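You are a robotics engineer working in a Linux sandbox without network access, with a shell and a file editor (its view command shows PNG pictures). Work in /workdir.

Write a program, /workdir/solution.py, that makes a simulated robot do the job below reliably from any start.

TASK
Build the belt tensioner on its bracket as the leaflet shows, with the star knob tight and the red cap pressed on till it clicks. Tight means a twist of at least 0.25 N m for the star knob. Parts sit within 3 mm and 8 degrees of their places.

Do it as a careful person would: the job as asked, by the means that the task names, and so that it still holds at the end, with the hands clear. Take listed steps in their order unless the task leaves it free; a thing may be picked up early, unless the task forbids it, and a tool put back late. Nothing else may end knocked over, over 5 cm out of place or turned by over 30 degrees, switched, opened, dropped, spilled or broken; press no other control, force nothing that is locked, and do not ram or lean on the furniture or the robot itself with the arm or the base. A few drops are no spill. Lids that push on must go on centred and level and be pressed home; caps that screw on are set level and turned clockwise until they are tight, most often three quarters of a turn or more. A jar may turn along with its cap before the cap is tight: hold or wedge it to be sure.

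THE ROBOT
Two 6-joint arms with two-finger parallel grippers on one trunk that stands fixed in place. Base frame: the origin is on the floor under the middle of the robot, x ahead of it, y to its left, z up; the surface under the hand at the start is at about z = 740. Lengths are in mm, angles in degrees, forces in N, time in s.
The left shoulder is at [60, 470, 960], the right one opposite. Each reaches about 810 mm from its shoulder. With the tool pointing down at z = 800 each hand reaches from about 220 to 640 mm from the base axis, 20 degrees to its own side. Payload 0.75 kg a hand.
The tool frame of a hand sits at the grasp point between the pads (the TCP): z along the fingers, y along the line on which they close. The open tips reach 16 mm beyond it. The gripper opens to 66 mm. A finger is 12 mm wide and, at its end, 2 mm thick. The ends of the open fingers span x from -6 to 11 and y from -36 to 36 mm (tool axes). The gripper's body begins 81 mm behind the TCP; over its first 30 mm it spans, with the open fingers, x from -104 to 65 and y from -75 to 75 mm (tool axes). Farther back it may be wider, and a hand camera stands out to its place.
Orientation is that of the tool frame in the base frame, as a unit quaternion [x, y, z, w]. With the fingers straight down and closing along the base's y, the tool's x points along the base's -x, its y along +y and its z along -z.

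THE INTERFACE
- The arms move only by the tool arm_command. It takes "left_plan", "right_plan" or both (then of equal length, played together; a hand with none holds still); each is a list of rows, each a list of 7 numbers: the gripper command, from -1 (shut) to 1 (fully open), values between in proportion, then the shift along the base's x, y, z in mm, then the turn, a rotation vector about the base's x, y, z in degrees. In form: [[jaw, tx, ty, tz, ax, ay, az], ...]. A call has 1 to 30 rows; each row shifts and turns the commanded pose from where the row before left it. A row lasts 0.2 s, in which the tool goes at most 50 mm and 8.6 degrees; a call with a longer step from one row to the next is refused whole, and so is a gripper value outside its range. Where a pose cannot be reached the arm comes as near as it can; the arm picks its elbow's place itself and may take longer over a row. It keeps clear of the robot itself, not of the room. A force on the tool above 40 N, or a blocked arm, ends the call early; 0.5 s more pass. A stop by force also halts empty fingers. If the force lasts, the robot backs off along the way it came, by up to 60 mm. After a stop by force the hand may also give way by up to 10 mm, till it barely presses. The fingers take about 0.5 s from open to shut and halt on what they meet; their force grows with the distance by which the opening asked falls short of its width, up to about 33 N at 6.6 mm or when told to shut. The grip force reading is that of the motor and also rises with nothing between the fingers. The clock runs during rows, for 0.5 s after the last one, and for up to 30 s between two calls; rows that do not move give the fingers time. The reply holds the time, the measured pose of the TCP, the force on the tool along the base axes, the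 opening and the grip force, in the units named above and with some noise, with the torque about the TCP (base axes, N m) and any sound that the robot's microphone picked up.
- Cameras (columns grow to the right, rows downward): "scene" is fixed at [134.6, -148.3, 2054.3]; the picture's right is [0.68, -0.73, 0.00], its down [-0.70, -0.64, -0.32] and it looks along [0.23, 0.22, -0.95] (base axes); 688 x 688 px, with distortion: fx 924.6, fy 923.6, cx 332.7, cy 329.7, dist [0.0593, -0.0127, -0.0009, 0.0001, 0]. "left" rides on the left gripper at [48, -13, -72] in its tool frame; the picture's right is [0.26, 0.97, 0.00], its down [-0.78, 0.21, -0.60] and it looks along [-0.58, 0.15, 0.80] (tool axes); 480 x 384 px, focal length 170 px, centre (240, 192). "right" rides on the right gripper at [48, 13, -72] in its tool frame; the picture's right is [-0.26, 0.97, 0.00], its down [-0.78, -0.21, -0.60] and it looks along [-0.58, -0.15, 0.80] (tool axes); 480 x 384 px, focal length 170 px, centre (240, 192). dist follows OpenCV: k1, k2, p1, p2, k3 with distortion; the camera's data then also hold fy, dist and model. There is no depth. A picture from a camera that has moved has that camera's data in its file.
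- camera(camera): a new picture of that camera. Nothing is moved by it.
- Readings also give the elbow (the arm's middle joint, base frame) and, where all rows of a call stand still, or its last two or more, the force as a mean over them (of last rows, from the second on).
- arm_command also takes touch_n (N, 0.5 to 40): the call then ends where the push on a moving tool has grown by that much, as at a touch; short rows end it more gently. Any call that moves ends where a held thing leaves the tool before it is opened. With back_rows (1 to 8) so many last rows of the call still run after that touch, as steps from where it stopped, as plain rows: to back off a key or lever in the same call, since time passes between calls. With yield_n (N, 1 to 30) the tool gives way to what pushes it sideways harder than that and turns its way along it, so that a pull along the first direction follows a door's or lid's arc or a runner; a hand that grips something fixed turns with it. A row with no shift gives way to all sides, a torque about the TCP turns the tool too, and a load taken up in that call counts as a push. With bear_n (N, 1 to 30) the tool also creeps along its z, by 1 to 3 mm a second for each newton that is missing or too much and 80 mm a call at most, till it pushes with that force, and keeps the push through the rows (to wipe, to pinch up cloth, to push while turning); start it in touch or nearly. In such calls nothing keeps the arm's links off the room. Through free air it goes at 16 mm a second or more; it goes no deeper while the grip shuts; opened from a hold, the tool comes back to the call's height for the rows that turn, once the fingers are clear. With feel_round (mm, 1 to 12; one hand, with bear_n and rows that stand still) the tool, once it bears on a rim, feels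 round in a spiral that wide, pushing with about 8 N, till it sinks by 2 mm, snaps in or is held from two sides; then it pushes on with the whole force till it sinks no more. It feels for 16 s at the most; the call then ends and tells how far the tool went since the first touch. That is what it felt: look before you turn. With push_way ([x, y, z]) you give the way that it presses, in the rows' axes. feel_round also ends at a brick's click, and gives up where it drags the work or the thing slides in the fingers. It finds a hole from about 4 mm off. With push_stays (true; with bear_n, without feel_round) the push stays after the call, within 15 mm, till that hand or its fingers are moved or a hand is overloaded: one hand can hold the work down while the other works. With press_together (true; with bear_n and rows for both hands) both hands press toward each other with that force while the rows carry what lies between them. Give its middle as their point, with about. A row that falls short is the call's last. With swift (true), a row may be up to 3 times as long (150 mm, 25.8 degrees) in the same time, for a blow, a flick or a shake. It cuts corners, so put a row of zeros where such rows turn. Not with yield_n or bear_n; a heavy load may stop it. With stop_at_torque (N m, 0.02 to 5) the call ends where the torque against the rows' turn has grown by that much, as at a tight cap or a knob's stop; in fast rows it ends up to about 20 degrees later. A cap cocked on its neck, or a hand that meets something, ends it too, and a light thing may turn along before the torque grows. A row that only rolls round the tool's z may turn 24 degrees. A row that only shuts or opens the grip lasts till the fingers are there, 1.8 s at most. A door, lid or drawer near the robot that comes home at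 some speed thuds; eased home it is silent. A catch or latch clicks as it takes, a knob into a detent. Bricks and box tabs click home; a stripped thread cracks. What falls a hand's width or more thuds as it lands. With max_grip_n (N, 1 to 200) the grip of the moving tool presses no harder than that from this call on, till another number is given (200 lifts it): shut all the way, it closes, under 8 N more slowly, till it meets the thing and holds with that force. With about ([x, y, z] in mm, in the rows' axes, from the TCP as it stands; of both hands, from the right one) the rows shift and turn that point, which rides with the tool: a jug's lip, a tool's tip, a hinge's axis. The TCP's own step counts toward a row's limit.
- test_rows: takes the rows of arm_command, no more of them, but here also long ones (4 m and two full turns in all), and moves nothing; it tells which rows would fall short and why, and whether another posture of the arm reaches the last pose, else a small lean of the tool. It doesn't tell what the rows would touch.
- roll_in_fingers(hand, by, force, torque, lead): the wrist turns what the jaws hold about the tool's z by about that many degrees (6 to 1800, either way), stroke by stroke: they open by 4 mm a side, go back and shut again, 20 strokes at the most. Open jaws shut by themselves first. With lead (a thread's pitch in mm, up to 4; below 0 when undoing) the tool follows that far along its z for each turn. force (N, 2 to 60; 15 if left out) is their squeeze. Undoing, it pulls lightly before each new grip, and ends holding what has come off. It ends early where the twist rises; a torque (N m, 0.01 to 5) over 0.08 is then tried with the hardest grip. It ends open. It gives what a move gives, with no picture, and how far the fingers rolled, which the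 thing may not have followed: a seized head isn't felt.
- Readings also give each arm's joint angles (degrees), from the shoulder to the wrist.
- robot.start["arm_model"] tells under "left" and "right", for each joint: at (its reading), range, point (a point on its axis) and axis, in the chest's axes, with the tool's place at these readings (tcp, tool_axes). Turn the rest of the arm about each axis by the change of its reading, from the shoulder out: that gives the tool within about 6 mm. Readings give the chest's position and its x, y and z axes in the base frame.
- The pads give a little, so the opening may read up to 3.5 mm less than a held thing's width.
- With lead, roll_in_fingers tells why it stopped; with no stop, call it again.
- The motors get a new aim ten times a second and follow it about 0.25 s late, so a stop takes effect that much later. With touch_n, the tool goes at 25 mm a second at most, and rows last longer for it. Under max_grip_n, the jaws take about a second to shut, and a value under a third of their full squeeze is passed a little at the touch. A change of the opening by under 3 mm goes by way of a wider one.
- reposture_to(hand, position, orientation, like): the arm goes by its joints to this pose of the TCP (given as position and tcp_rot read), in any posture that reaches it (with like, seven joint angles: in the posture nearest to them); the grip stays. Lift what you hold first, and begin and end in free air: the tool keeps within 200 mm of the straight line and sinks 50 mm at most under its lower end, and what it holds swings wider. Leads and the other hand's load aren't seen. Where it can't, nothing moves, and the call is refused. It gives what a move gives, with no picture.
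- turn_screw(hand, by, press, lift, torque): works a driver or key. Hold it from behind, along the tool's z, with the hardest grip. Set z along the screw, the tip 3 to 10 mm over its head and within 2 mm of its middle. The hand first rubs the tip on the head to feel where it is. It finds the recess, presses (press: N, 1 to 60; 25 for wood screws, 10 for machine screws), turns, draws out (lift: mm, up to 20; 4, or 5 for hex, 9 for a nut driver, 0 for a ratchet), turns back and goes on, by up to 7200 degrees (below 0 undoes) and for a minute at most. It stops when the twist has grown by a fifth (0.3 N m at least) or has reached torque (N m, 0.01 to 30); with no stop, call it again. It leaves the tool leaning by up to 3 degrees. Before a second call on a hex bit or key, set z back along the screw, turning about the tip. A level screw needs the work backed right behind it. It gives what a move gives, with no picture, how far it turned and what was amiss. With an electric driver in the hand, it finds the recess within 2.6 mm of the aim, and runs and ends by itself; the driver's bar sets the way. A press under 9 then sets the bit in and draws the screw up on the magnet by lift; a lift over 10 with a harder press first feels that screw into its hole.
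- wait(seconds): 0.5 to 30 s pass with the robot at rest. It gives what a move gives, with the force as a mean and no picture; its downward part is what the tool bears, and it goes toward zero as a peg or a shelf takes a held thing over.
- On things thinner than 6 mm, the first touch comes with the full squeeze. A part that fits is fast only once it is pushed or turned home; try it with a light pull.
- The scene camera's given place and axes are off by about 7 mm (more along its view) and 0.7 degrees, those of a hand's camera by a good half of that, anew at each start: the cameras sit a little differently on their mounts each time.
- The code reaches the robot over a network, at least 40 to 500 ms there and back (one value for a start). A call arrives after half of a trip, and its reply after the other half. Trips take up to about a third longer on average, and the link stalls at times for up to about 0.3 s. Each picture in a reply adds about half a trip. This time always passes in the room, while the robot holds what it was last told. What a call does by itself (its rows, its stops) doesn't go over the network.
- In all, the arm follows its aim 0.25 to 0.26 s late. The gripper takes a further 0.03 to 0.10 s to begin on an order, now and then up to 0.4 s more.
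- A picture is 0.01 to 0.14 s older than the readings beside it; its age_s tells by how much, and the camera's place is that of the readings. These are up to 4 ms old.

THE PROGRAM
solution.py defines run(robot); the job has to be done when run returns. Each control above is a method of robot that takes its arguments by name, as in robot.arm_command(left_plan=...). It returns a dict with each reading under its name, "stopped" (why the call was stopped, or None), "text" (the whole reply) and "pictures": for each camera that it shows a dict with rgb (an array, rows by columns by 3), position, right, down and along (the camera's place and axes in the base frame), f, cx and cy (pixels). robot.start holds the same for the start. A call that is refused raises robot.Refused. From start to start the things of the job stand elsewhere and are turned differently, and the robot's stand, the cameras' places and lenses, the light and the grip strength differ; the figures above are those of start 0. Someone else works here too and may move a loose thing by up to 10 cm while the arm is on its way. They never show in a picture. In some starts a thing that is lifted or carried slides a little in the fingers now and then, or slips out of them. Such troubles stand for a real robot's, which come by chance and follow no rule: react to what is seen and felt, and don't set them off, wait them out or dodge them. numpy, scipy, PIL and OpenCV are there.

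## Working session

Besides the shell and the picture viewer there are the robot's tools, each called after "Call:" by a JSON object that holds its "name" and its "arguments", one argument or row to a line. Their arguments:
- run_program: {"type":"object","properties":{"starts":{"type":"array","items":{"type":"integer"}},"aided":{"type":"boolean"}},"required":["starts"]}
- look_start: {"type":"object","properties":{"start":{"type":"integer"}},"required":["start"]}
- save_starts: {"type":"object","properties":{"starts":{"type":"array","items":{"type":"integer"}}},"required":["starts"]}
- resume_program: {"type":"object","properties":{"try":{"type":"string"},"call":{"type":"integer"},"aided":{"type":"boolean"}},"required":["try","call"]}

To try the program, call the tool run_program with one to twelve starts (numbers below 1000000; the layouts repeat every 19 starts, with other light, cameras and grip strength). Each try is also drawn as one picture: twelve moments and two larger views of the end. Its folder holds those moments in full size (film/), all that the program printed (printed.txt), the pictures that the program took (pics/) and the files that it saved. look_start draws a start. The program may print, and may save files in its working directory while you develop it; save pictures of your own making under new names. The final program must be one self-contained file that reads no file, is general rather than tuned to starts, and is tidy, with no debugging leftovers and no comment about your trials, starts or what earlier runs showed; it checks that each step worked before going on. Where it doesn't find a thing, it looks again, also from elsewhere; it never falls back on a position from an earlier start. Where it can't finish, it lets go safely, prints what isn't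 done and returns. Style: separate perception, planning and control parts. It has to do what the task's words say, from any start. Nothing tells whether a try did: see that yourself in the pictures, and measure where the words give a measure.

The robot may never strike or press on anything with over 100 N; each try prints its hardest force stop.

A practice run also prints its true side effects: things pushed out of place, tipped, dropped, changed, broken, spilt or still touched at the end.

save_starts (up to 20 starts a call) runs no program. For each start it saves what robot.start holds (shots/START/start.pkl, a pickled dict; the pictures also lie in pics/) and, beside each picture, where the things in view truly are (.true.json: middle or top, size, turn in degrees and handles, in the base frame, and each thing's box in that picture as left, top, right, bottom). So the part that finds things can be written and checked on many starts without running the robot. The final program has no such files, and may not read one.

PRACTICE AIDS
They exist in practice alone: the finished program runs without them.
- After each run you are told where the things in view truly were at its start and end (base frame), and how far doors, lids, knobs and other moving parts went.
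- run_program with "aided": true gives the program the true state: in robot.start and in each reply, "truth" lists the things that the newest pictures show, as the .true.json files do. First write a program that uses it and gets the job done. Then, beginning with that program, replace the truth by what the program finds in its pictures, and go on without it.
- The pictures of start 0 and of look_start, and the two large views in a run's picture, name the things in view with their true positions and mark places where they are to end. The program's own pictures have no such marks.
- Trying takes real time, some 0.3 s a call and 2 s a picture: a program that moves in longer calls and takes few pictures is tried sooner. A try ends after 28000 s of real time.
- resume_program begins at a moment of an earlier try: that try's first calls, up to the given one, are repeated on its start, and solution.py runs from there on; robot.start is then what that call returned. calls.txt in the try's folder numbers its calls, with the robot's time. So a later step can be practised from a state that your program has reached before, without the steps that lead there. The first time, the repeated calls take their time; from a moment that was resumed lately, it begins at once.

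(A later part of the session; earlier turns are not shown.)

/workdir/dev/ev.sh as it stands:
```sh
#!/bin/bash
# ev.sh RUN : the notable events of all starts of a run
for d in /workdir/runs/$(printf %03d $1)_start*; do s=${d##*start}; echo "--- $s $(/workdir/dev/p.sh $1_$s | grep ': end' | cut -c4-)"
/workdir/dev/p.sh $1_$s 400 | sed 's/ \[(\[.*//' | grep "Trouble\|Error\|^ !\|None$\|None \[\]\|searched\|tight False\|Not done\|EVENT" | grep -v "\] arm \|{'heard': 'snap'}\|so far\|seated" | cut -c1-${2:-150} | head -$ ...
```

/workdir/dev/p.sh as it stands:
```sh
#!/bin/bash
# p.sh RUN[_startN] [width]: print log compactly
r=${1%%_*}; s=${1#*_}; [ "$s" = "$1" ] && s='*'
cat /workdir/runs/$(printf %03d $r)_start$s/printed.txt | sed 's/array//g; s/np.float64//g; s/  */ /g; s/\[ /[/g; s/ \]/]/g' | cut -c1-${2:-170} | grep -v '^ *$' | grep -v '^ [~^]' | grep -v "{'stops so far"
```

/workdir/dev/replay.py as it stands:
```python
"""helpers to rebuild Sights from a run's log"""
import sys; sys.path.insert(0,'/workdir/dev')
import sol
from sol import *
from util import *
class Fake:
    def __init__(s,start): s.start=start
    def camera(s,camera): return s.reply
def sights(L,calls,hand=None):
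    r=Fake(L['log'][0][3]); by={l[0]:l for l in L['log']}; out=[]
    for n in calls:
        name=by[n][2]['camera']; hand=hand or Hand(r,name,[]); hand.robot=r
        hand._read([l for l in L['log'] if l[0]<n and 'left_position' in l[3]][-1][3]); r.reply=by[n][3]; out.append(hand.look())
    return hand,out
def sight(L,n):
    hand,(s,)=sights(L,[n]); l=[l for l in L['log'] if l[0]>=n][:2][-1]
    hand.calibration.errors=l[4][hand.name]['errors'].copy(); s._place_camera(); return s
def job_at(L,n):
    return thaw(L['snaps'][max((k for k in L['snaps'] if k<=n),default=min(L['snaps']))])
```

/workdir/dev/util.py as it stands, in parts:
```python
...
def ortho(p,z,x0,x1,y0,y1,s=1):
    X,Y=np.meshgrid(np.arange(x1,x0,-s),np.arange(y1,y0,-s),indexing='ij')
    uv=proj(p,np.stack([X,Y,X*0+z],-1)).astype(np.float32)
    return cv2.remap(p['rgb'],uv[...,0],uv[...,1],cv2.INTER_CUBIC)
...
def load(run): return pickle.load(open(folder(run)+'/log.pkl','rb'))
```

```bash
cd /workdir && python3 - <<'E'
import glob,re,numpy as np
for d in sorted(glob.glob('runs/03[457]_*')):
    L=open(d+'/printed.txt').read().splitlines()
    for i,l in enumerate(L):
        if '] pull' in l:
            j=i
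            while '] off' not in L[j]: j-=1
            out=[]
            for m in L[j:i]:
                if 'passed its limit' in m: out.append('STOP')
                g=re.match(r'\[\d+\] (off|down \S+) \[(.*?)\]',m)
                if g:
                    v=np.array(g[2].split(),float); out.append('%.1f@%.1f'%(np.hypot(*v[:2]),v[2]-(5.8 if g[1]=='off' else 0)))
            print(d[5:],*out,l.split()[2])
E
python3 dev/stats.py 37
```

```text
034_start102 2.3@8.6 1.4@5.4 0.7@1.9 0.5@0.7 0.32
034_start105 1.4@7.8 1.7@5.0 0.2@1.9 0.2@1.8 0.99
034_start107 2.7@8.1 2.9@4.2 2.6@2.4 3.6@2.6 6.88
034_start107 1.6@7.4 1.7@3.9 0.1@1.8 0.4@1.6 0.39
034_start109 1.0@7.8 1.4@4.5 0.3@1.7 0.1@1.5 0.27
034_start111 1.6@7.8 3.0@6.0 1.2@3.9 0.5@1.8 0.6@1.7 0.73
034_start112 0.4@8.4 2.1@2.9 0.9@1.3 0.9@1.4 0.35
034_start113 0.4@7.9 0.7@1.8 0.8@1.7 0.26
034_start125 1.6@3.3 STOP 2.0@0.0 0.51
034_start41 1.7@9.7 1.2@5.1 0.5@0.8 0.39
034_start42 2.2@5.8 3.8@8.2 0.7@3.9 0.3@1.4 0.4@1.4 0.89
034_start47 1.4@6.1 0.8@0.8 0.6
035_start102 0.6@6.5 0.4@2.3 0.4@2.3 0.29
035_start209 0.8@7.5 STOP 0.3@2.0 0.5@1.9 0.61
035_start210 1.6@8.4 0.8@1.4 0.4@1.0 0.7
035_start211 1.2@8.1 0.7@6.8 0.3@0.8 0.58
035_start212 0.4@5.9 0.1@0.4 0.69
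035_start213 0.9@6.8 0.4@0.1 0.84
035_start214 2.4@9.6 2.0@4.0 1.2@3.0 0.7@2.3 0.7@2.2 0.28
035_start215 1.1@7.3 1.6@5.6 0.9@3.3 1.3@1.0 14.9
035_start215 0.7@7.9 0.5@1.7 0.5@1.4 0.74
035_start217 2.1@7.1 1.7@3.5 0.6@2.0 0.4@1.8 0.39
035_start222 1.4@9.4 1.1@4.4 0.2@2.0 0.3@1.9 0.47
035_start47 1.8@6.8 2.5@3.0 0.6@1.2 0.5@1.1 0.72
035_start55 1.4@6.3 0.5@1.3 0.7@1.1 0.05
037_start210 2.1@8.6 1.5@6.1 0.6@2.7 0.3@1.8 0.82
037_start300 1.6@5.9 2.4@2.3 0.2@1.8 0.37
037_start301 1.7@7.2 2.5@5.3 STOP 0.9@2.8 1.1@2.5 0.48
037_start302 1.5@7.6 2.3@3.6 0.3@1.2 0.6@1.1 -0.03
037_start303 1.6@6.6 2.2@2.6 STOP 0.7@2.9 1.2@2.7 0.31
037_start304 1.6@7.1 1.0@3.2 0.7@1.1 0.31
037_start305 1.7@7.4 3.7@1.5 0.2@-0.2 0.65
037_start306 2.1@10.1 0.9@7.9 0.4@1.9 0.3@1.1 0.39
037_start307 0.7@6.0 0.6@0.1 0.68
037_start308 1.6@9.9 1.8@6.0 0.6@1.7 0.6@1.6 0.37
037_start309 0.9@8.2 0.6@1.9 0.9@1.7 0.19
037_start310 0.4@8.9 0.8@0.8 0.52
bush grip xy/z pct10,50,90 [ 0.2  0.6  0.9 -1.2 -0.7  1. ] gap [18.7 19.  19.1] downs 6 4 7 4 5 5 5 6 11 5 4 5 
    seated 0.7 N300:35(17/73) N300:35(6/82) N300:35(10/82) N300:37(10/63) N300:37(21/91) N300:37(6/86) 0.5 0.6 0.1 -0.6 0.3 -0.2 0.1 -0.5 0.1 0.6 1.1
arm grip xy/z pct10,50,90 [ 0.4  1.4  2.3 -0.2  0.5  0.9] gap [33.2 33.6 33.8] downs 5 6 4 5 8 5 5 4 7 8 3 6 
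    seated 5.4 5.2 5.5 4.6 5.7 5.2 5.8 3.5 5.8 5.5 5.4 5.8
washer grip xy/z pct10,50,90 [ 0.7  0.9  1.6 -0.5 -0.3  0.5] gap [32.5 32.7 32.9] downs 5 3 4 6 4 6 4 7 5 4 7 5 
    seated 1.1 0.9 0.8 0.5 1.2 1.1 1.4 1.2 1.3 1.2 1.0 0.8
knob grip xy/z pct10,50,90 [ 0.3  0.7  1.4 -1.3 -0.4  1.1] gap [35.3 35.3 35.9] downs 3 2 3 3 3 2 2 3 1 3 2 1 
    seated 0.4 0.4 0.5 -0.1 0.6 0.3 0.5 0.2 0.5 0.7 0.4 0.7
spacer grip xy/z pct10,50,90 [0.6 1.2 2.2 0.4 1.3 2.4] gap [17.7 17.8 18.1] downs 5 7 6 5 5 10 7 21 8 6 6 5 
    seated 0.6 2.0 1.4 1.9 2.0 0.7 0.4 0.7 0.3 1.9 1.2 1.5
bearing grip xy/z pct10,50,90 [ 0.4  1.2  1.5 -0.5  0.5  0.9] gap [30.5 30.8 31. ] downs 5 3 5 3 6 4 5 4 6 3 8 4 4 3 6 4 10 2 5 4 10 6 5 2 
    seated -0.3 -1.8 -0.1 -0.8 -0.9 -1.5 -0.6 7.2 -0.6 -0.6 -1.1 6.6 -0.5 -1.3 0.6 -1.5 -1.1 -1.4 0.3 -1.0 -0.4 -1.1 -0.5 -1.7
idler grip xy/z pct10,50,90 [ 0.4  1.1  1.7 -1.3 -0.5  0.2] gap [53.8 54.5 54.8] downs 7 6 6 7 6 5 5 5 4 6 6 9 
    seated -0.3 0.5 -0.1 -1.0 1.2 -0.1 -0.1 0.2 -0.5 0.1 -0.4 -0.5
cap grip xy/z pct10,50,90 [ 0.3  1.   1.5 -1.1 -0.4  1.2] gap [24.4 24.9 25.1] downs 3 3 5 2 4 6 2 4 2 4 2 3 
    seated -0.7 -0.4 -0.2 -0.8 -0.8 0.1 -0.3 -0.7 -0.2 -0.1 -0.2 -0.6
('210', '99', 'knob', 2.2, -1.5, 0.5) ('210', '149', 'spacer', 0.5, -2.6, 2.5) ('210', '233', 'bearing', 2.5, -0.1, 1.6) ('301', '150', 'spacer', 2.2, 0.7, 3.1) ('307', '55', 'arm', 2.4, 2.1, 0.5) ('307', '273', 'bearing', -2.5, 1.5, -0.3) ('310', '54', 'arm', 2.6, -0.0, 0.9)
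```

```bash
cd /workdir && python3 dev/stats.py 34 35 | grep -E "^[a-z]+ grip|seated" | sed 's/grip xy.*//' | tr ' ' '\n' | grep -E "^[a-z]{3,}|^N" | tr '\n' ' ' | sed 's/seated/\n/g' | cut -c1-900; echo; for r in 34 35; do grep -H "slipped out" runs/0${r}_*/printed.txt | cut -c1-120; done
```

```text
bush 
 arm 
 N47:78(27/162) N47:78(12/170) N47:78(9/132) N47:80(25/151) N47:80(21/168) N47:80(5/159) washer 
 knob 
 spacer 
 bearing 
 idler 
 N211:234(14/112) N211:234(11/112) N211:234(13/112) N211:234(7/112) N211:236(13/112) N211:236(5/112) N211:236(8/112) N211:236(8/112) N211:243(13/103) N211:243(12/99) N211:243(12/99) N211:243(11/75) N211:245(18/112) N211:245(19/112) N211:245(11/112) N211:245(4/112) N47:289(12/112) N47:289(11/112) N47:289(13/112) N47:289(6/93) N47:291(8/112) N47:291(18/112) N47:291(10/112) N47:291(9/112) cap 
 

runs/034_start102/printed.txt:Trouble: the flanged bush has slipped out of the fingers.
runs/034_start47/printed.txt:Trouble: the tensioner arm has slipped out of the fingers.
runs/035_start211/printed.txt:Trouble: the flanged idler has slipped out of the fingers.
runs/035_start212/printed.txt:Trouble: the sealed bearing has slipped out of the fingers.
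runs/035_start47/printed.txt:Trouble: the tensioner arm has slipped out of the fingers.
runs/035_start47/printed.txt:Trouble: the flanged idler has slipped out of the fingers.
```

Call:
{"name": "run_program", "arguments": {
  "starts": [311,312,313,314,315,316,317,318,319,320,321,322],
  "aided": true
}}

```text
start 311: the program ran to its end; ended at 540 s after 304 calls; force stops 0; side effects: none; picture: runs/038_start311/film.png
truly, at the start (base frame, mm): flanged bush middle [488.0, 267.0, 750.0], turned -28.0 degrees; tensioner arm middle [518.0, 45.0, 771.0], turned 163.0 degrees; clamp washer middle [646.0, -212.0, 744.0], turned 32.0 degrees; axle spacer middle [610.0, -107.0, 745.0], turned 91.0 degrees; sealed bearing middle [433.0, -288.0, 745.0], turned 179.0 degrees; flanged idler middle [473.0, -396.0, 755.0], turned 103.0 degrees; sealed bearing middle [415.0, -138.0, 745.0], turned -42.0 degrees; star knob middle [283.0, 39.0, 752.0], turned 35.0 degrees; retaining cap middle [585.0, -321.0, 747.0], turned 45.0 degrees
truly, at the end (base frame, mm): flanged bush middle [520.0, -105.0, 760.0], turned -95.0 degrees; tensioner arm middle [520.0, -149.0, 787.0], turned -90.0 degrees; clamp washer middle [520.0, -105.0, 774.0], turned 50.0 degrees; sealed bearing middle [520.0, -195.0, 805.0], turned 171.0 degrees; flanged idler middle [520.0, -195.0, 795.0], turned 115.0 degrees; sealed bearing middle [520.0, -195.0, 785.0], turned -46.0 degrees; star knob middle [520.0, -105.0, 789.0], turned -73.0 degrees; retaining cap middle [520.0, -195.0, 818.0], turned 72.0 degrees

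start 312: the program ran to its end; ended at 537 s after 262 calls; force stops 1, the hardest at 40 N; side effects: none; picture: runs/038_start312/film.png
truly, at the start (base frame, mm): flanged bush middle [349.0, 165.0, 750.0], turned 68.0 degrees; tensioner arm middle [577.0, 307.0, 771.0], turned -154.0 degrees; clamp washer middle [583.0, 215.0, 744.0], turned 73.0 degrees; axle spacer middle [628.0, -65.0, 745.0], turned 30.0 degrees; sealed bearing middle [405.0, 186.0, 745.0], turned 4.0 degrees; flanged idler middle [527.0, -139.0, 755.0], turned 0.0 degrees; sealed bearing middle [442.0, -145.0, 745.0], turned 59.0 degrees; star knob middle [435.0, -53.0, 752.0], turned 85.0 degrees; retaining cap middle [513.0, 195.0, 747.0], turned 142.0 degrees
truly, at the end (base frame, mm): tensioner arm middle [520.0, 50.0, 787.0], turned -90.0 degrees; clamp washer middle [520.0, 94.0, 774.0], turned 52.0 degrees; flanged idler middle [521.0, 5.0, 795.0], turned 15.0 degrees; sealed bearing middle [520.0, 5.0, 805.0], turned 50.0 degrees; star knob middle [520.0, 95.0, 789.0], turned 52.0 degrees; retaining cap middle [520.0, 5.0, 818.0], turned 112.0 degrees

start 313: the program ran to its end; ended at 584 s after 321 calls; force stops 0; side effects: none; picture: runs/038_start313/film.png
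truly, at the start (base frame, mm): flanged bush middle [578.0, 124.0, 750.0], turned 70.0 degrees; tensioner arm middle [429.0, 374.0, 771.0], turned 167.0 degrees; clamp washer middle [413.0, 237.0, 744.0], turned -55.0 degrees; axle spacer middle [350.0, -123.0, 745.0], turned 71.0 degrees; sealed bearing middle [538.0, -192.0, 745.0], turned 30.0 degrees; flanged idler middle [639.0, -41.0, 755.0], turned 32.0 degrees; sealed bearing middle [585.0, -249.0, 745.0], turned 1.0 degrees; star knob middle [434.0, 120.0, 752.0], turned 70.0 degrees; retaining cap middle [434.0, -257.0, 747.0], turned -6.0 degrees
truly, at the end (base frame, mm): tensioner arm middle [520.0, -49.0, 787.0], turned -90.0 degrees; clamp washer middle [520.0, -6.0, 774.0], turned -40.0 degrees; axle spacer middle [520.0, -95.0, 775.0], turned 35.0 degrees; flanged idler middle [520.0, -95.0, 795.0], turned 65.0 degrees; sealed bearing middle [520.0, -95.0, 805.0], turned 22.0 degrees; star knob middle [520.0, -5.0, 789.0], turned -34.0 degrees; retaining cap middle [520.0, -95.0, 818.0], turned -22.0 degrees

start 314: the program ran to its end; ended at 486 s after 260 calls; force stops 0; side effects: none; picture: runs/038_start314/film.png
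truly, at the start (base frame, mm): flanged bush middle [637.0, 107.0, 750.0], turned 45.0 degrees; tensioner arm middle [576.0, 263.0, 771.0], turned -52.0 degrees; clamp washer middle [376.0, 118.0, 744.0], turned 156.0 degrees; axle spacer middle [444.0, -13.0, 745.0], turned -83.0 degrees; sealed bearing middle [349.0, -54.0, 745.0], turned -8.0 degrees; flanged idler middle [597.0, -97.0, 755.0], turned 65.0 degrees; sealed bearing middle [446.0, -105.0, 745.0], turned -38.0 degrees; star knob middle [469.0, 398.0, 752.0], turned -66.0 degrees; retaining cap middle [433.0, 41.0, 747.0], turned 54.0 degrees
truly, at the end (base frame, mm): tensioner arm middle [521.0, 51.0, 787.0], turned -90.0 degrees; clamp washer middle [520.0, 94.0, 774.0], turned -173.0 degrees; sealed bearing middle [521.0, 5.0, 785.0], turned 13.0 degrees; flanged idler middle [520.0, 5.0, 795.0], turned 80.0 degrees; sealed bearing middle [521.0, 5.0, 805.0], turned -18.0 degrees; star knob middle [520.0, 95.0, 789.0], turned 143.0 degrees; retaining cap middle [521.0, 5.0, 818.0], turned 48.0 degrees

start 315: the program ran to its end; ended at 638 s after 326 calls; force stops 1, the hardest at 40 N; side effects: none; picture: runs/038_start315/film.png
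truly, at the start (base frame, mm): flanged bush middle [363.0, 83.0, 750.0], turned 5.0 degrees; tensioner arm middle [601.0, 131.0, 771.0], turned -29.0 degrees; clamp washer middle [466.0, 202.0, 744.0], turned 11.0 degrees; axle spacer middle [581.0, -197.0, 745.0], turned 30.0 degrees; sealed bearing middle [314.0, -64.0, 745.0], turned -92.0 degrees; flanged idler middle [468.0, -337.0, 755.0], turned 111.0 degrees; sealed bearing middle [555.0, -257.0, 745.0], turned 114.0 degrees; star knob middle [393.0, 283.0, 752.0], turned -91.0 degrees; retaining cap middle [613.0, 51.0, 747.0], turned 94.0 degrees
truly, at the end (base frame, mm): flanged bush middle [520.0, -5.0, 760.0], turned 34.0 degrees; tensioner arm middle [520.0, -49.0, 787.0], turned -90.0 degrees; clamp washer middle [520.0, -5.0, 774.0], turned 15.0 degrees; flanged idler middle [520.0, -95.0, 795.0], turned 150.0 degrees; sealed bearing middle [520.0, -94.0, 805.0], turned 127.0 degrees; star knob middle [520.0, -5.0, 789.0], turned 119.0 degrees; retaining cap middle [520.0, -94.0, 818.0], turned 17.0 degrees

start 316: the program ran to its end; ended at 509 s after 218 calls; force stops 0; side effects: none; picture: runs/038_start316/film.png
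truly, at the start (base frame, mm): flanged bush middle [274.0, 299.0, 750.0], turned -106.0 degrees; tensioner arm middle [448.0, 256.0, 771.0], turned 144.0 degrees; clamp washer middle [606.0, 274.0, 744.0], turned 156.0 degrees; axle spacer middle [600.0, -176.0, 745.0], turned 153.0 degrees; sealed bearing middle [621.0, 215.0, 745.0], turned 4.0 degrees; flanged idler middle [475.0, -52.0, 755.0], turned 83.0 degrees; sealed bearing middle [601.0, -61.0, 745.0], turned -36.0 degrees; star knob middle [642.0, 367.0, 752.0], turned -164.0 degrees; retaining cap middle [339.0, -182.0, 747.0], turned 89.0 degrees
truly, at the end (base frame, mm): tensioner arm middle [520.0, 100.0, 787.0], turned -91.0 degrees; clamp washer middle [520.0, 145.0, 774.0], turned 128.0 degrees; axle spacer middle [520.0, 55.0, 775.0], turned -177.0 degrees; sealed bearing middle [621.0, 215.0, 745.0], turned 4.0 degrees; flanged idler middle [475.0, -52.0, 755.0], turned 83.0 degrees; sealed bearing middle [602.0, 26.0, 745.0], turned -33.0 degrees; star knob middle [520.0, 145.0, 789.0], turned 101.0 degrees; retaining cap middle [339.0, -182.0, 747.0], turned 89.0 degrees

start 317: the program ran to its end; ended at 535 s after 288 calls; force stops 0; side effects: none; picture: runs/038_start317/film.png
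truly, at the start (base frame, mm): flanged bush middle [405.0, 70.0, 750.0], turned 23.0 degrees; tensioner arm middle [522.0, 191.0, 771.0], turned -65.0 degrees; clamp washer middle [609.0, 371.0, 744.0], turned 23.0 degrees; axle spacer middle [597.0, -291.0, 745.0], turned 61.0 degrees; sealed bearing middle [489.0, -190.0, 745.0], turned 70.0 degrees; flanged idler middle [351.0, -47.0, 755.0], turned 138.0 degrees; sealed bearing middle [576.0, -178.0, 745.0], turned 93.0 degrees; star knob middle [655.0, 181.0, 752.0], turned 10.0 degrees; retaining cap middle [331.0, -147.0, 747.0], turned 84.0 degrees
truly, at the end (base frame, mm): tensioner arm middle [520.0, -50.0, 787.0], turned -90.0 degrees; clamp washer middle [520.0, -6.0, 774.0], turned -30.0 degrees; sealed bearing middle [521.0, -95.0, 785.0], turned 64.0 degrees; flanged idler middle [521.0, -95.0, 795.0], turned 117.0 degrees; sealed bearing middle [521.0, -95.0, 805.0], turned 97.0 degrees; star knob middle [520.0, -5.0, 789.0], turned -74.0 degrees; retaining cap middle [520.0, -95.0, 818.0], turned 51.0 degrees

start 318: the program ran to its end; ended at 494 s after 278 calls; force stops 0; side effects: none; picture: runs/038_start318/film.png
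truly, at the start (base frame, mm): flanged bush middle [419.0, 127.0, 750.0], turned 130.0 degrees; tensioner arm middle [625.0, 215.0, 771.0], turned 133.0 degrees; clamp washer middle [437.0, 196.0, 744.0], turned -168.0 degrees; axle spacer middle [398.0, -39.0, 745.0], turned -168.0 degrees; sealed bearing middle [643.0, -294.0, 745.0], turned -20.0 degrees; flanged idler middle [609.0, -69.0, 755.0], turned 15.0 degrees; sealed bearing middle [396.0, -236.0, 745.0], turned -85.0 degrees; star knob middle [528.0, 226.0, 752.0], turned -63.0 degrees; retaining cap middle [289.0, -59.0, 747.0], turned -129.0 degrees
truly, at the end (base frame, mm): tensioner arm middle [521.0, 101.0, 787.0], turned -89.0 degrees; clamp washer middle [520.0, 144.0, 774.0], turned -171.0 degrees; sealed bearing middle [521.0, 55.0, 805.0], turned 7.0 degrees; flanged idler middle [521.0, 55.0, 795.0], turned 33.0 degrees; star knob middle [520.0, 145.0, 789.0], turned -114.0 degrees; retaining cap middle [521.0, 55.0, 818.0], turned -90.0 degrees

start 319: the program ran to its end; ended at 564 s after 302 calls; force stops 0; side effects: none; picture: runs/038_start319/film.png
truly, at the start (base frame, mm): flanged bush middle [690.0, 228.0, 750.0], turned -147.0 degrees; tensioner arm middle [515.0, 336.0, 771.0], turned -133.0 degrees; clamp washer middle [621.0, 89.0, 744.0], turned 130.0 degrees; axle spacer middle [441.0, -52.0, 745.0], turned -100.0 degrees; sealed bearing middle [518.0, -27.0, 745.0], turned 173.0 degrees; flanged idler middle [553.0, -192.0, 755.0], turned 96.0 degrees; sealed bearing middle [375.0, -148.0, 745.0], turned 86.0 degrees; star knob middle [301.0, 289.0, 752.0], turned -42.0 degrees; retaining cap middle [394.0, 90.0, 747.0], turned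 -113.0 degrees
truly, at the end (base frame, mm): tensioner arm middle [521.0, 151.0, 787.0], turned -90.0 degrees; clamp washer middle [520.0, 195.0, 774.0], turned 159.0 degrees; sealed bearing middle [521.0, 105.0, 805.0], turned -156.0 degrees; flanged idler middle [521.0, 105.0, 795.0], turned 152.0 degrees; star knob middle [520.0, 195.0, 789.0], turned -160.0 degrees; retaining cap middle [521.0, 105.0, 818.0], turned -108.0 degrees

start 320: the program ran to its end; ended at 629 s after 304 calls; force stops 0; side effects: none; picture: runs/038_start320/film.png
truly, at the start (base frame, mm): flanged bush middle [429.0, 233.0, 750.0], turned -120.0 degrees; tensioner arm middle [531.0, 424.0, 771.0], turned 115.0 degrees; clamp washer middle [627.0, 206.0, 744.0], turned 93.0 degrees; axle spacer middle [617.0, -33.0, 745.0], turned 138.0 degrees; sealed bearing middle [500.0, -130.0, 745.0], turned 176.0 degrees; flanged idler middle [511.0, -11.0, 755.0], turned 102.0 degrees; sealed bearing middle [308.0, 33.0, 745.0], turned 103.0 degrees; star knob middle [323.0, 347.0, 752.0], turned -39.0 degrees; retaining cap middle [431.0, -244.0, 747.0], turned 155.0 degrees
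truly, at the end (base frame, mm): tensioner arm middle [520.0, 150.0, 787.0], turned -90.0 degrees; clamp washer middle [520.0, 195.0, 774.0], turned 97.0 degrees; sealed bearing middle [520.0, 104.0, 805.0], turned -107.0 degrees; flanged idler middle [520.0, 104.0, 795.0], turned 121.0 degrees; star knob middle [520.0, 195.0, 789.0], turned -101.0 degrees; retaining cap middle [520.0, 105.0, 818.0], turned -174.0 degrees

start 321: the program ran to its end; ended at 495 s after 272 calls; force stops 0; side effects: none; picture: runs/038_start321/film.png
truly, at the start (base frame, mm): flanged bush middle [391.0, 30.0, 750.0], turned -101.0 degrees; tensioner arm middle [605.0, 276.0, 771.0], turned -48.0 degrees; clamp washer middle [453.0, 312.0, 744.0], turned -128.0 degrees; axle spacer middle [501.0, -17.0, 745.0], turned 89.0 degrees; sealed bearing middle [517.0, -79.0, 745.0], turned -177.0 degrees; flanged idler middle [634.0, 137.0, 755.0], turned -147.0 degrees; sealed bearing middle [436.0, -82.0, 745.0], turned 112.0 degrees; star knob middle [724.0, 343.0, 752.0], turned 129.0 degrees; retaining cap middle [516.0, 250.0, 747.0], turned -47.0 degrees
truly, at the end (base frame, mm): tensioner arm middle [520.0, 101.0, 787.0], turned -90.0 degrees; clamp washer middle [520.0, 145.0, 774.0], turned -123.0 degrees; sealed bearing middle [521.0, 55.0, 805.0], turned 173.0 degrees; flanged idler middle [521.0, 55.0, 795.0], turned -147.0 degrees; star knob middle [520.0, 145.0, 789.0], turned 22.0 degrees; retaining cap middle [521.0, 55.0, 818.0], turned -52.0 degrees

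start 322: the program ran to its end; ended at 464 s after 257 calls; force stops 0; side effects: none; picture: runs/038_start322/film.png
truly, at the start (base frame, mm): flanged bush middle [619.0, 60.0, 750.0], turned 160.0 degrees; tensioner arm middle [375.0, 363.0, 771.0], turned 53.0 degrees; clamp washer middle [642.0, 179.0, 744.0], turned -2.0 degrees; axle spacer middle [632.0, 258.0, 745.0], turned 56.0 degrees; sealed bearing middle [437.0, -45.0, 745.0], turned 107.0 degrees; flanged idler middle [316.0, -49.0, 755.0], turned 104.0 degrees; sealed bearing middle [573.0, -240.0, 745.0], turned 40.0 degrees; star knob middle [618.0, 315.0, 752.0], turned 86.0 degrees; retaining cap middle [376.0, 193.0, 747.0], turned -41.0 degrees
truly, at the end (base frame, mm): tensioner arm middle [520.0, 101.0, 787.0], turned -90.0 degrees; clamp washer middle [520.0, 145.0, 774.0], turned 3.0 degrees; flanged idler middle [520.0, 55.0, 795.0], turned 131.0 degrees; sealed bearing middle [519.0, 55.0, 805.0], turned 47.0 degrees; star knob middle [520.0, 145.0, 789.0], turned 13.0 degrees; retaining cap middle [519.0, 56.0, 818.0], turned -68.0 degrees
```

```bash
cd /workdir; dev/ev.sh 38 150 14
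```

```text
--- 311 call 304 real 727s: end
 ! 238 arm_command {'stopped': 'stopped in row 4 (right hand): the held thing left the tool; the commanded pose is now the measured one', 'stopped in 
Trouble: the flanged idler has slipped out of the fingers.
--- 312 call 262 real 679s: end
 ! 226 arm_command {'stopped': 'stopped in row 1 (right hand): the force on the tool passed its limit at 40 N (the readings are from after the stop); 
--- 313 call 321 real 784s: end
[3] overview None []
[5] searched [330. 90. 740.] []
[7] searched [560. 90. 740.] []
[9] searched [330. 270. 740.] []
[11] searched [560. 270. 740.] []
[13] searched [330. 450. 740.] []
[15] searched [560. 450. 740.] []
[18] searched [330. -90. 740.] []
[20] searched [560. -90. 740.] [('cap', ([408., -253.])), ('bearing', ([524., -191.])), ('bearing', ([568., -252.])), ('idler', ([638., -47.])), ('kno
[195] searched [330. 90. 740.] [('cap', ([408., -253.])), ('bearing', ([524., -191.])), ('bearing', ([568., -252.])), ('idler', ([638., -47.])), ('spa
--- 314 call 260 real 630s: end
[92] locate star knob 13/90 [462.95 377.59 740.] None
--- 315 call 326 real 840s: end
 ! 40 arm_command {'stopped': 'stopped in row 3 (left hand): the force on the tool passed its limit at 40 N (the readings are from after the stop); th
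[112] locate star knob 0/90 [396.84 273.55 740.] None
[285] EVENT tamped 0.82
--- 316 call 218 real 639s: end
[173] locate sealed bearing 3/109 [583.75 -52.5 740.] None
[176] locate sealed bearing 22/124 [586.87 14.95 739.48] None
[176] plan sealed bearing left None
[179] plan sealed bearing left None
Trouble: no hand can take the sealed bearing where it lies.
[182] plan sealed bearing left None
[184] plan sealed bearing left None
Trouble: no hand can take the sealed bearing where it lies.
[187] plan sealed bearing left None
[190] plan sealed bearing left None
Trouble: no hand can take the sealed bearing where it lies.
[193] plan sealed bearing left None
[195] plan sealed bearing left None
Trouble: no hand can take the sealed bearing where it lies.
--- 317 call 288 real 775s: end
[263] EVENT tamped 0.6
--- 318 call 278 real 713s: end
--- 319 call 302 real 715s: end
Trouble: the fingers missed the flanged bush.
 ! 218 arm_command {'stopped': 'stopped in row 10 (right hand): the held thing left the tool; the commanded pose is now the measured one', 'stopped in
Trouble: the flanged idler has slipped out of the fingers.
--- 320 call 304 real 851s: end
--- 321 call 272 real 669s: end
[217] locate sealed bearing 0/124 [518.1 -71.91 739.28] None
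[250] EVENT tamped -0.05
--- 322 call 257 real 650s: end
```

```bash
cd /workdir && dev/p.sh 38_316 260 | sed -n '/^== call 1[67][0-9].*sealed bearing/,$p' | head -24; cat dev/show.py | head -40
```

```text
== call 171 real 444s: sealed bearing
[171] plan sealed bearing right (36, 204, ([504.1 , 62.04, 779.5]), (0.28))
[173] locate sealed bearing 3/109 [583.75 -52.5 740.] None [([621.0, 215.0, 745.0], [740.0, 750.0], 4.0, 0), ([603.0, 19.0, 746.0], [740.0, 751.0], -34.0, 2)]
[173] locate sealed bearing 116/119 [586.8 14.81 740.] [0.07 0.14 -0.52 -0. 0.02 0.] [([621.0, 215.0, 745.0], [740.0, 750.0], 4.0, 0), ([603.0, 19.0, 746.0], [740.0, 751.0], -34.0, 2)]
[173] plan sealed bearing right (40, 320, ([390., 75., 740.]), (6.59))
[176] locate sealed bearing 22/124 [586.87 14.95 739.48] None [([621.0, 215.0, 745.0], [740.0, 750.0], 4.0, 0), ([602.0, 26.0, 745.0], [740.0, 750.0], -33.0, 0)]
[176] locate sealed bearing 124/124 [587.07 33.26 740.] [0.02 0.41 -0.8 0.01 0. 0.] [([621.0, 215.0, 745.0], [740.0, 750.0], 4.0, 0), ([602.0, 26.0, 745.0], [740.0, 750.0], -33.0, 0)]
[176] plan sealed bearing left None
[179] locate sealed bearing 122/124 [587.09 33.67 739.2] [-0.71 -0.58 -0.33 0. -0. 0.] [([621.0, 215.0, 745.0], [740.0, 750.0], 4.0, 0), ([602.0, 26.0, 745.0], [740.0, 750.0], -33.0, 0)]
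[179] plan sealed bearing left None
Trouble: no hand can take the sealed bearing where it lies.
== call 179 real 477s: trouble
== call 180 real 480s: sealed bearing
[182] overview [504.37 152.5] [('cap', ([325., -170.])), ('bearing', ([585., 34.])), ('bearing', ([604., 220.])), ('idler', ([459., -43.]))]
[182] plan sealed bearing left None
[184] locate sealed bearing 120/124 [585. 33.75 740.] [1.41 -0.82 -0.41 0. -0. 0.] [([621.0, 215.0, 745.0], [740.0, 750.0], 4.0, 0), ([602.0, 26.0, 745.0], [740.0, 750.0], -33.0, 0)]
[184] plan sealed bearing left None
Trouble: no hand can take the sealed bearing where it lies.
== call 184 real 497s: trouble
== call 185 real 500s: sealed bearing
[187] overview [504.37 152.5] [('cap', ([325., -170.])), ('bearing', ([585., 34.])), ('bearing', ([604., 220.])), ('idler', ([459., -43.]))]
[187] plan sealed bearing left None
[190] locate sealed bearing 120/124 [585. 33.75 740.] [1.57 -0.59 -0.72 0.01 0.01 0.] [([621.0, 215.0, 745.0], [740.0, 750.0], 4.0, 0), ([602.0, 26.0, 745.0], [740.0, 750.0], -33.0, 0)]
[190] plan sealed bearing left None
"""show.py RUN [calls...] [z=3] [half=70] [n=4] [raw=1]: pictures with fit overlays"""
import sys,glob; sys.path.insert(0,'/workdir/dev')
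from util import *
opt=dict(z=3,half=75,n=4,raw=0,cx=240,cy=170); items=[]; run=None
for a in sys.argv[1:]:
    if '=' in a: k,v=a.split('='); opt[k]=int(v)
    elif run is None or a[0]=='r': run=a.lstrip('r')
    else: items.append((run,int(a)))
Ls={}; ims=[]; z=opt['z']; h=opt['half']
for run,n in items:
    if run not in Ls: Ls[run]=load(run)
    L=Ls[run]; o=[l for l in L['log'] if l[0]==n][0][3]; rgb=list(o['pictures'].values())[0]['rgb']
    im=cv2.resize(rgb[:,:,::-1],None,fx=z,fy=z,interpolation=cv2.INTER_CUBIC); txt=f'{run}:{n}'
    for f in L['fits']:
        if f['n']!=n: continue
        txt+=f" {f['model'][:3]} {f['matched']}/{f['shown']}"
        if opt['raw']: continue
        for p,o,k in zip(f['pixels'],f['off'],f['ok']): cv2.circle(im,tuple(int(v) for v in np.round((p+.5)*z-.5)),1,(255,0,255) if k and abs(o)<.8 else (0,0,255) if k else (0,255,255),-1)
    if h: im=im[max(0,opt['cy']-h)*z:(opt['cy']+h)*z,max(0,opt['cx']-h)*z:(opt['cx']+h)*z].copy()
    cv2.putText(im,txt,(3,14),0,.5,(0,0,0),3);cv2.putText(im,txt,(3,14),0,.5,(0,255,255)); ims.append(im)
cv2.imwrite('view/a.png',grid(ims,min(opt['n'],len(ims))))
```

```bash
cd /workdir && dev/p.sh 38_312 170 | grep -B8 -A8 "passed its limit"; dev/p.sh 38_315 170 | grep -B10 -A14 "passed its limit"; dev/p.sh 38_319 200 | grep -B6 -A6 "missed"
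```

```text
[214] down -4.5 [1.09 0.45 -0.36] [-1.1, -1.4, 7.2]
[217] seated 130/130 104/112 [0.36 -0.17 0.11 -0.25 -0.1 -0.] [([521.0, 5.0, 795.0], [780.0, 810.0], 15.0, 0)]
== call 217 real 577s: sealed bearing
[217] plan sealed bearing right (27, 36, ([540.13, 8.27, 799.5]), (0.23))
[220] locate sealed bearing 124/124 [462.19 -142.19 740.] [-0.93 0.93 -0.42 0. -0.01 0.] [([520.0, 5.0, 785.0], [780.0, 790.0], 25.0, 0), ([442.0, -145.0, 745.0], [740.0,
[220] plan sealed bearing right (27, 36, ([540.13, 8.27, 799.5]), (0.23))
[222] locate sealed bearing 112/124 [461.25 -141.26 739.58] [-0.17 -0.16 -0.13 0. -0. 0.] [([520.0, 5.0, 785.0], [780.0, 790.0], 25.0, 0), ([442.0, -145.0, 745.0], [740.0
[225] at grip [-0.76 -0.08 0.22 0.24 0.29 -0.16]
 ! 226 arm_command {'stopped': 'stopped in row 1 (right hand): the force on the tool passed its limit at 40 N (the readings are from after the stop); the commanded pose i
[226] closed 35.1 0.0 [1.85 -0.15 0.12 0.55 -0.13 -0.6]
[228] hold 89/112 30.7 [-0.89 -0.03 -0.22 -0.04 0.75 0.]
[230] bracket 133/133 [-0.1 0.09 0.02]
[230] hold 86/112 30.7 [-0.73 -0.05 -0.35 -0.1 0.14 0.]
[230] arm 48/48 [-0.33 -0.16 0.02 0. 0. 0.16]
[233] bracket 139/139 [0.2 0.01 -0.01]
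[233] hold 93/112 30.7 [-0.68 -0.05 -0.48 -0.09 -0.21 -0.]
[233] arm 47/47 [-0.03 -0.01 0.03 0. 0. -0.01]
[33] bracket 214/214 [0.45 -0.36 -0.03]
[33] hold 59/61 19.0 [-1.38 0.15 0.13 0.17 1.74 0.]
[35] bracket 212/213 [0.06 0.09 0.03]
[35] hold 59/61 19.0 [-1.33 0.12 0.23 0.2 1.62 0.]
[35] off [1.22 0.34 42.32 -0.13 -0.26 0.43]
== call 35 real 90s: aligned
[36] down 39.32 [0.32 1.16 37.74] [-4.4, 4.9, 2.4]
[37] down 34.74 [0.06 1.22 31.11] [-8.1, 6.8, 2.3]
[38] down 23.11 [-0.02 -0.16 20.54] [-5.8, 5.5, 1.0]
[39] down 6.54 [1.23 -2.51 15.38] [-4.8, 5.1, 10.2]
 ! 40 arm_command {'stopped': 'stopped in row 3 (left hand): the force on the tool passed its limit at 40 N (the readings are from after the stop); the commanded pose is 
[40] down 1.38 [0.98 -2.02 9.19] [1.2, -1.5, 3.2]
[41] down -4.5 [0.99 -2.42 7.92] [-9.2, 10.3, 14.6]
[42] down -4.5 [0.8 -2.21 7.72] [6.3, -6.0, 4.3]
[43] down -0.78 [0.57 -1.96 7.19] [2.0, -2.5, 0.2]
[44] down -1.81 [-0.24 -0.29 1.29] [16.3, -15.3, -5.3]
[45] down -4.5 [-0.27 -0.27 0.17] [-3.6, 2.0, 3.7]
[48] seated 148/152 46/55 [0.03 -0.32 -0.36 -1.35 -0.53 -0.] [([520.0, -5.0, 760.0], [750.0, 769.0], 34.0, 0)]
== call 48 real 124s: tensioner arm
[48] plan tensioner arm left (-20, 180, ([363. , 71.77, 740.]), (3.35))
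[50] locate tensioner arm 139/151 [565.64 140.59 740.] [-2.7 -0.36 -0.65 -0.02 0.32 0.37] [([601.0, 131.0, 771.0], [740.0, 803.0], -29.0, 0)]
[50] plan tensioner arm left (-20, 180, ([363. , 71.77, 740.]), (3.21))
[52] locate tensioner arm 144/161 [562.94 140.23 739.35] [-0. 0.11 -0.02 0.13 0.23 -0.05] [([601.0, 131.0, 771.0], [740.0, 803.0], -29.0, 0)]
[54] at grip [1.3 -1.78 0.84 -0.25 -0.43 -0.06]
[55] closed 33.2 33.0 [2.32 -2.47 1.96 -0.45 -0.37 -0.21]
[20] plan flanged bush left (32, 144, ([530. , 198.75, 750.]), (0.39))
[23] locate flanged bush 88/88 [700.56 232.1 740.] [-1.19 -0.09 -0.36 0.07 -0.02 0.] [([690.0, 228.0, 750.0], [740.0, 759.0], -147.0, 0)]
[23] plan flanged bush left (32, 144, ([530. , 198.75, 750.]), (0.39))
[25] locate flanged bush 87/87 [699.37 232.01 739.64] [-0.16 0.08 -0.07 0.04 -0.02 0.] [([690.0, 228.0, 750.0], [740.0, 759.0], -147.0, 0)]
[29] at grip [-1.55 -0.38 -2.97 0.18 0.09 -0.06]
[30] closed 0.1 25.9 [-1.66 0.13 -3.48 0.21 0.08 -0.17]
Trouble: the fingers missed the flanged bush.
== call 30 real 72s: trouble
== call 31 real 74s: flanged bush
[31] plan flanged bush left (32, 168, ([530. , 198.75, 750.]), (0.71))
[34] locate flanged bush 83/84 [699.21 232.09 739.57] [41.8 -31.98 -0.02 0.01 -0.03 0.] [([732.0, 196.0, 750.0], [740.0, 759.0], -135.0, 0)]
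[34] plan flanged bush left (-47, 348, ([365., 25., 740.]), (5.69))
[38] at grip [0.82 -0.72 0.72 -0.18 -0.24 -0.05]
```

```bash
cd /workdir && cat dev/why.py; cat dev/test_plan.py; python3 - <<'E'
import sys; sys.path.insert(0,'dev')
from util import *
L=load('38_316')['log']
g=lambda n:list([l for l in L if l[0]==n][0][3]['pictures'].values())[0]
a=ortho(g(182),745,250,900,-350,450,1.0)[:,:,::-1]
b=cv2.resize(g(176)['rgb'][:,:,::-1],(812,650))
cv2.imwrite('view/a.png',np.hstack([a,b]))
E
```

```text
import sys; sys.path.insert(0,'/workdir/dev')
from replay import *
def case(run,n,kind):
    L=load(run); job=job_at(L,n); txt=open(folder(run)+'/printed.txt').read()
    m=re.search(r'\[%d\] locate %s \S+ \[(.*?)\] \[(.*?)\]'%(n,kind.name),txt); p=np.array(m[1].split(),float)+np.array(m[2].split(),float)[:3]
    part=Part(kind,pose(p)); job.bench.loose=[q for q in job.bench.loose if q.kind is not kind or kind is BEARING]+[part]
    return job,part
if __name__=='__main__':
  for run,n,kind in (('34_102',200,SPACER),('34_47',244,IDLER),('34_55',89,KNOB),('34_112',207,IDLER)):
    job,part=case(run,n,kind); posts=job.bench.posts(part); print(run,part.position,[round(h.distance(part.position-h.calibration.errors[21:24])) for h in job.hands], 'backdrop',np.array(job.bench.backdrop)[::3][[0,7,-1]].ravel())
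    for hand in job.hands:
        if hand.distance(part.position)>790: continue
        for lean in (50,45,40,36,32,-38,-44,-50,-56,-62):
            R=[]
            for yaw in range(0,360,6):
                g=Grip(hand,kind.handle,lean,yaw); t=g.tool(part.frame); j=hand.calibration.joints(t)
                if j is None: continue
                body=apply(t,BODY_POINTS); m=np.minimum(j-JOINT_LOW,JOINT_HIGH-j)
                r=(clearance(apply(t,finger_points(kind.handle.opening)),posts),clearance(body,posts)-4,body[:,2].min()-BENCH-4)
                R.append((min(m.min(),(min(r)-2)/3),yaw,j.round(),np.round(r)))
            if R: print('  ',hand.name,lean,*[np.round(x,1) for x in max(R,key=lambda r:r[0])])
"""test_plan.py MOVE seeds... : plan all layouts with random calibration errors and parts moved by MOVE mm"""
import sys,time; sys.path.insert(0,'/workdir/dev')
from replay import *
KN={k.name:k for k in EDGES_OF}; LAY=pickle.load(open('dev/layouts.pkl','rb')); start=pickle.load(open('shots/0/start.pkl','rb')); move=float(sys.argv[1]); N=0; bad=0
for seed in map(int,sys.argv[2:]):
  for lay,(T,b,P) in LAY.items():
    rng=np.random.default_rng(seed*100+lay); job=Job(Fake(start)); s=''
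    for h in job.hands: h.calibration.errors[:12]=rng.normal(size=12)*Calibration.SPREAD[:12]*np.r_[[0.8]*6,[0.5]*6]
    job.bench.bracket=pose((*b,BENCH)); job.bench.backdrop=list(P+np.r_[rng.normal(size=2)*6,0,0])
    for t in T: k=KN[t['name']]; job.bench.loose.append(Part(k,pose(t['centre'][:2]+[740],rot_z(t['yaw']))@pose((-44.5 if k is ARM else 0,0,0))))
    for step in STEPS:
        c=job.bench.known(step.kind); G=job.bench.place_of(step)
        if not c: job.bench.mounted.append(Part(step.kind,G)); continue
        p=c[0]; F=p.frame; posts=job.bench.posts(p)
        for _ in range(50*bool(move)):
            p.frame=shifted(F,rot_z(rng.uniform(0,360))[:,0]*rng.uniform(0.4,1)*move)
            if clearance(apply(p.frame,[(x,y,0) for x,y,_,_ in p.cylinders()]),posts)>p.kind.radius+12 and p.middle[0]>240: break
        else: p.frame=F
        u=f"{step.kind.name.split()[-1]}{p.middle[:2].round().astype(int)}d{min(h.distance(p.middle) for h in job.hands):.0f} "; worst=0; N+=1
        for n in range(3):
            t=time.time(); tr=plan_transfer(job.hands,job.bench,p,step); t=time.time()-t
            if tr is None: u+='NONE '; worst=99; bad+=1; break
            for h in job.hands: h.parked=h is not tr.grip.hand
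            u+=f'{tr.grip.hand.name[0]}{tr.grip.lean}:{tr.cost:.1f}'+(f'({t:.0f}s) ' if t>12 else ' '); p.frame=tr.goal; worst=max(worst,tr.cost,t/2)
            if tr.mounts: break
        if worst>(20 if move else 7): s+=u+'| '
        p.frame=G; job.bench.loose.remove(p); job.bench.mounted.append(p)
    if s: print(seed,lay,s)
print(bad,'of',N)
```

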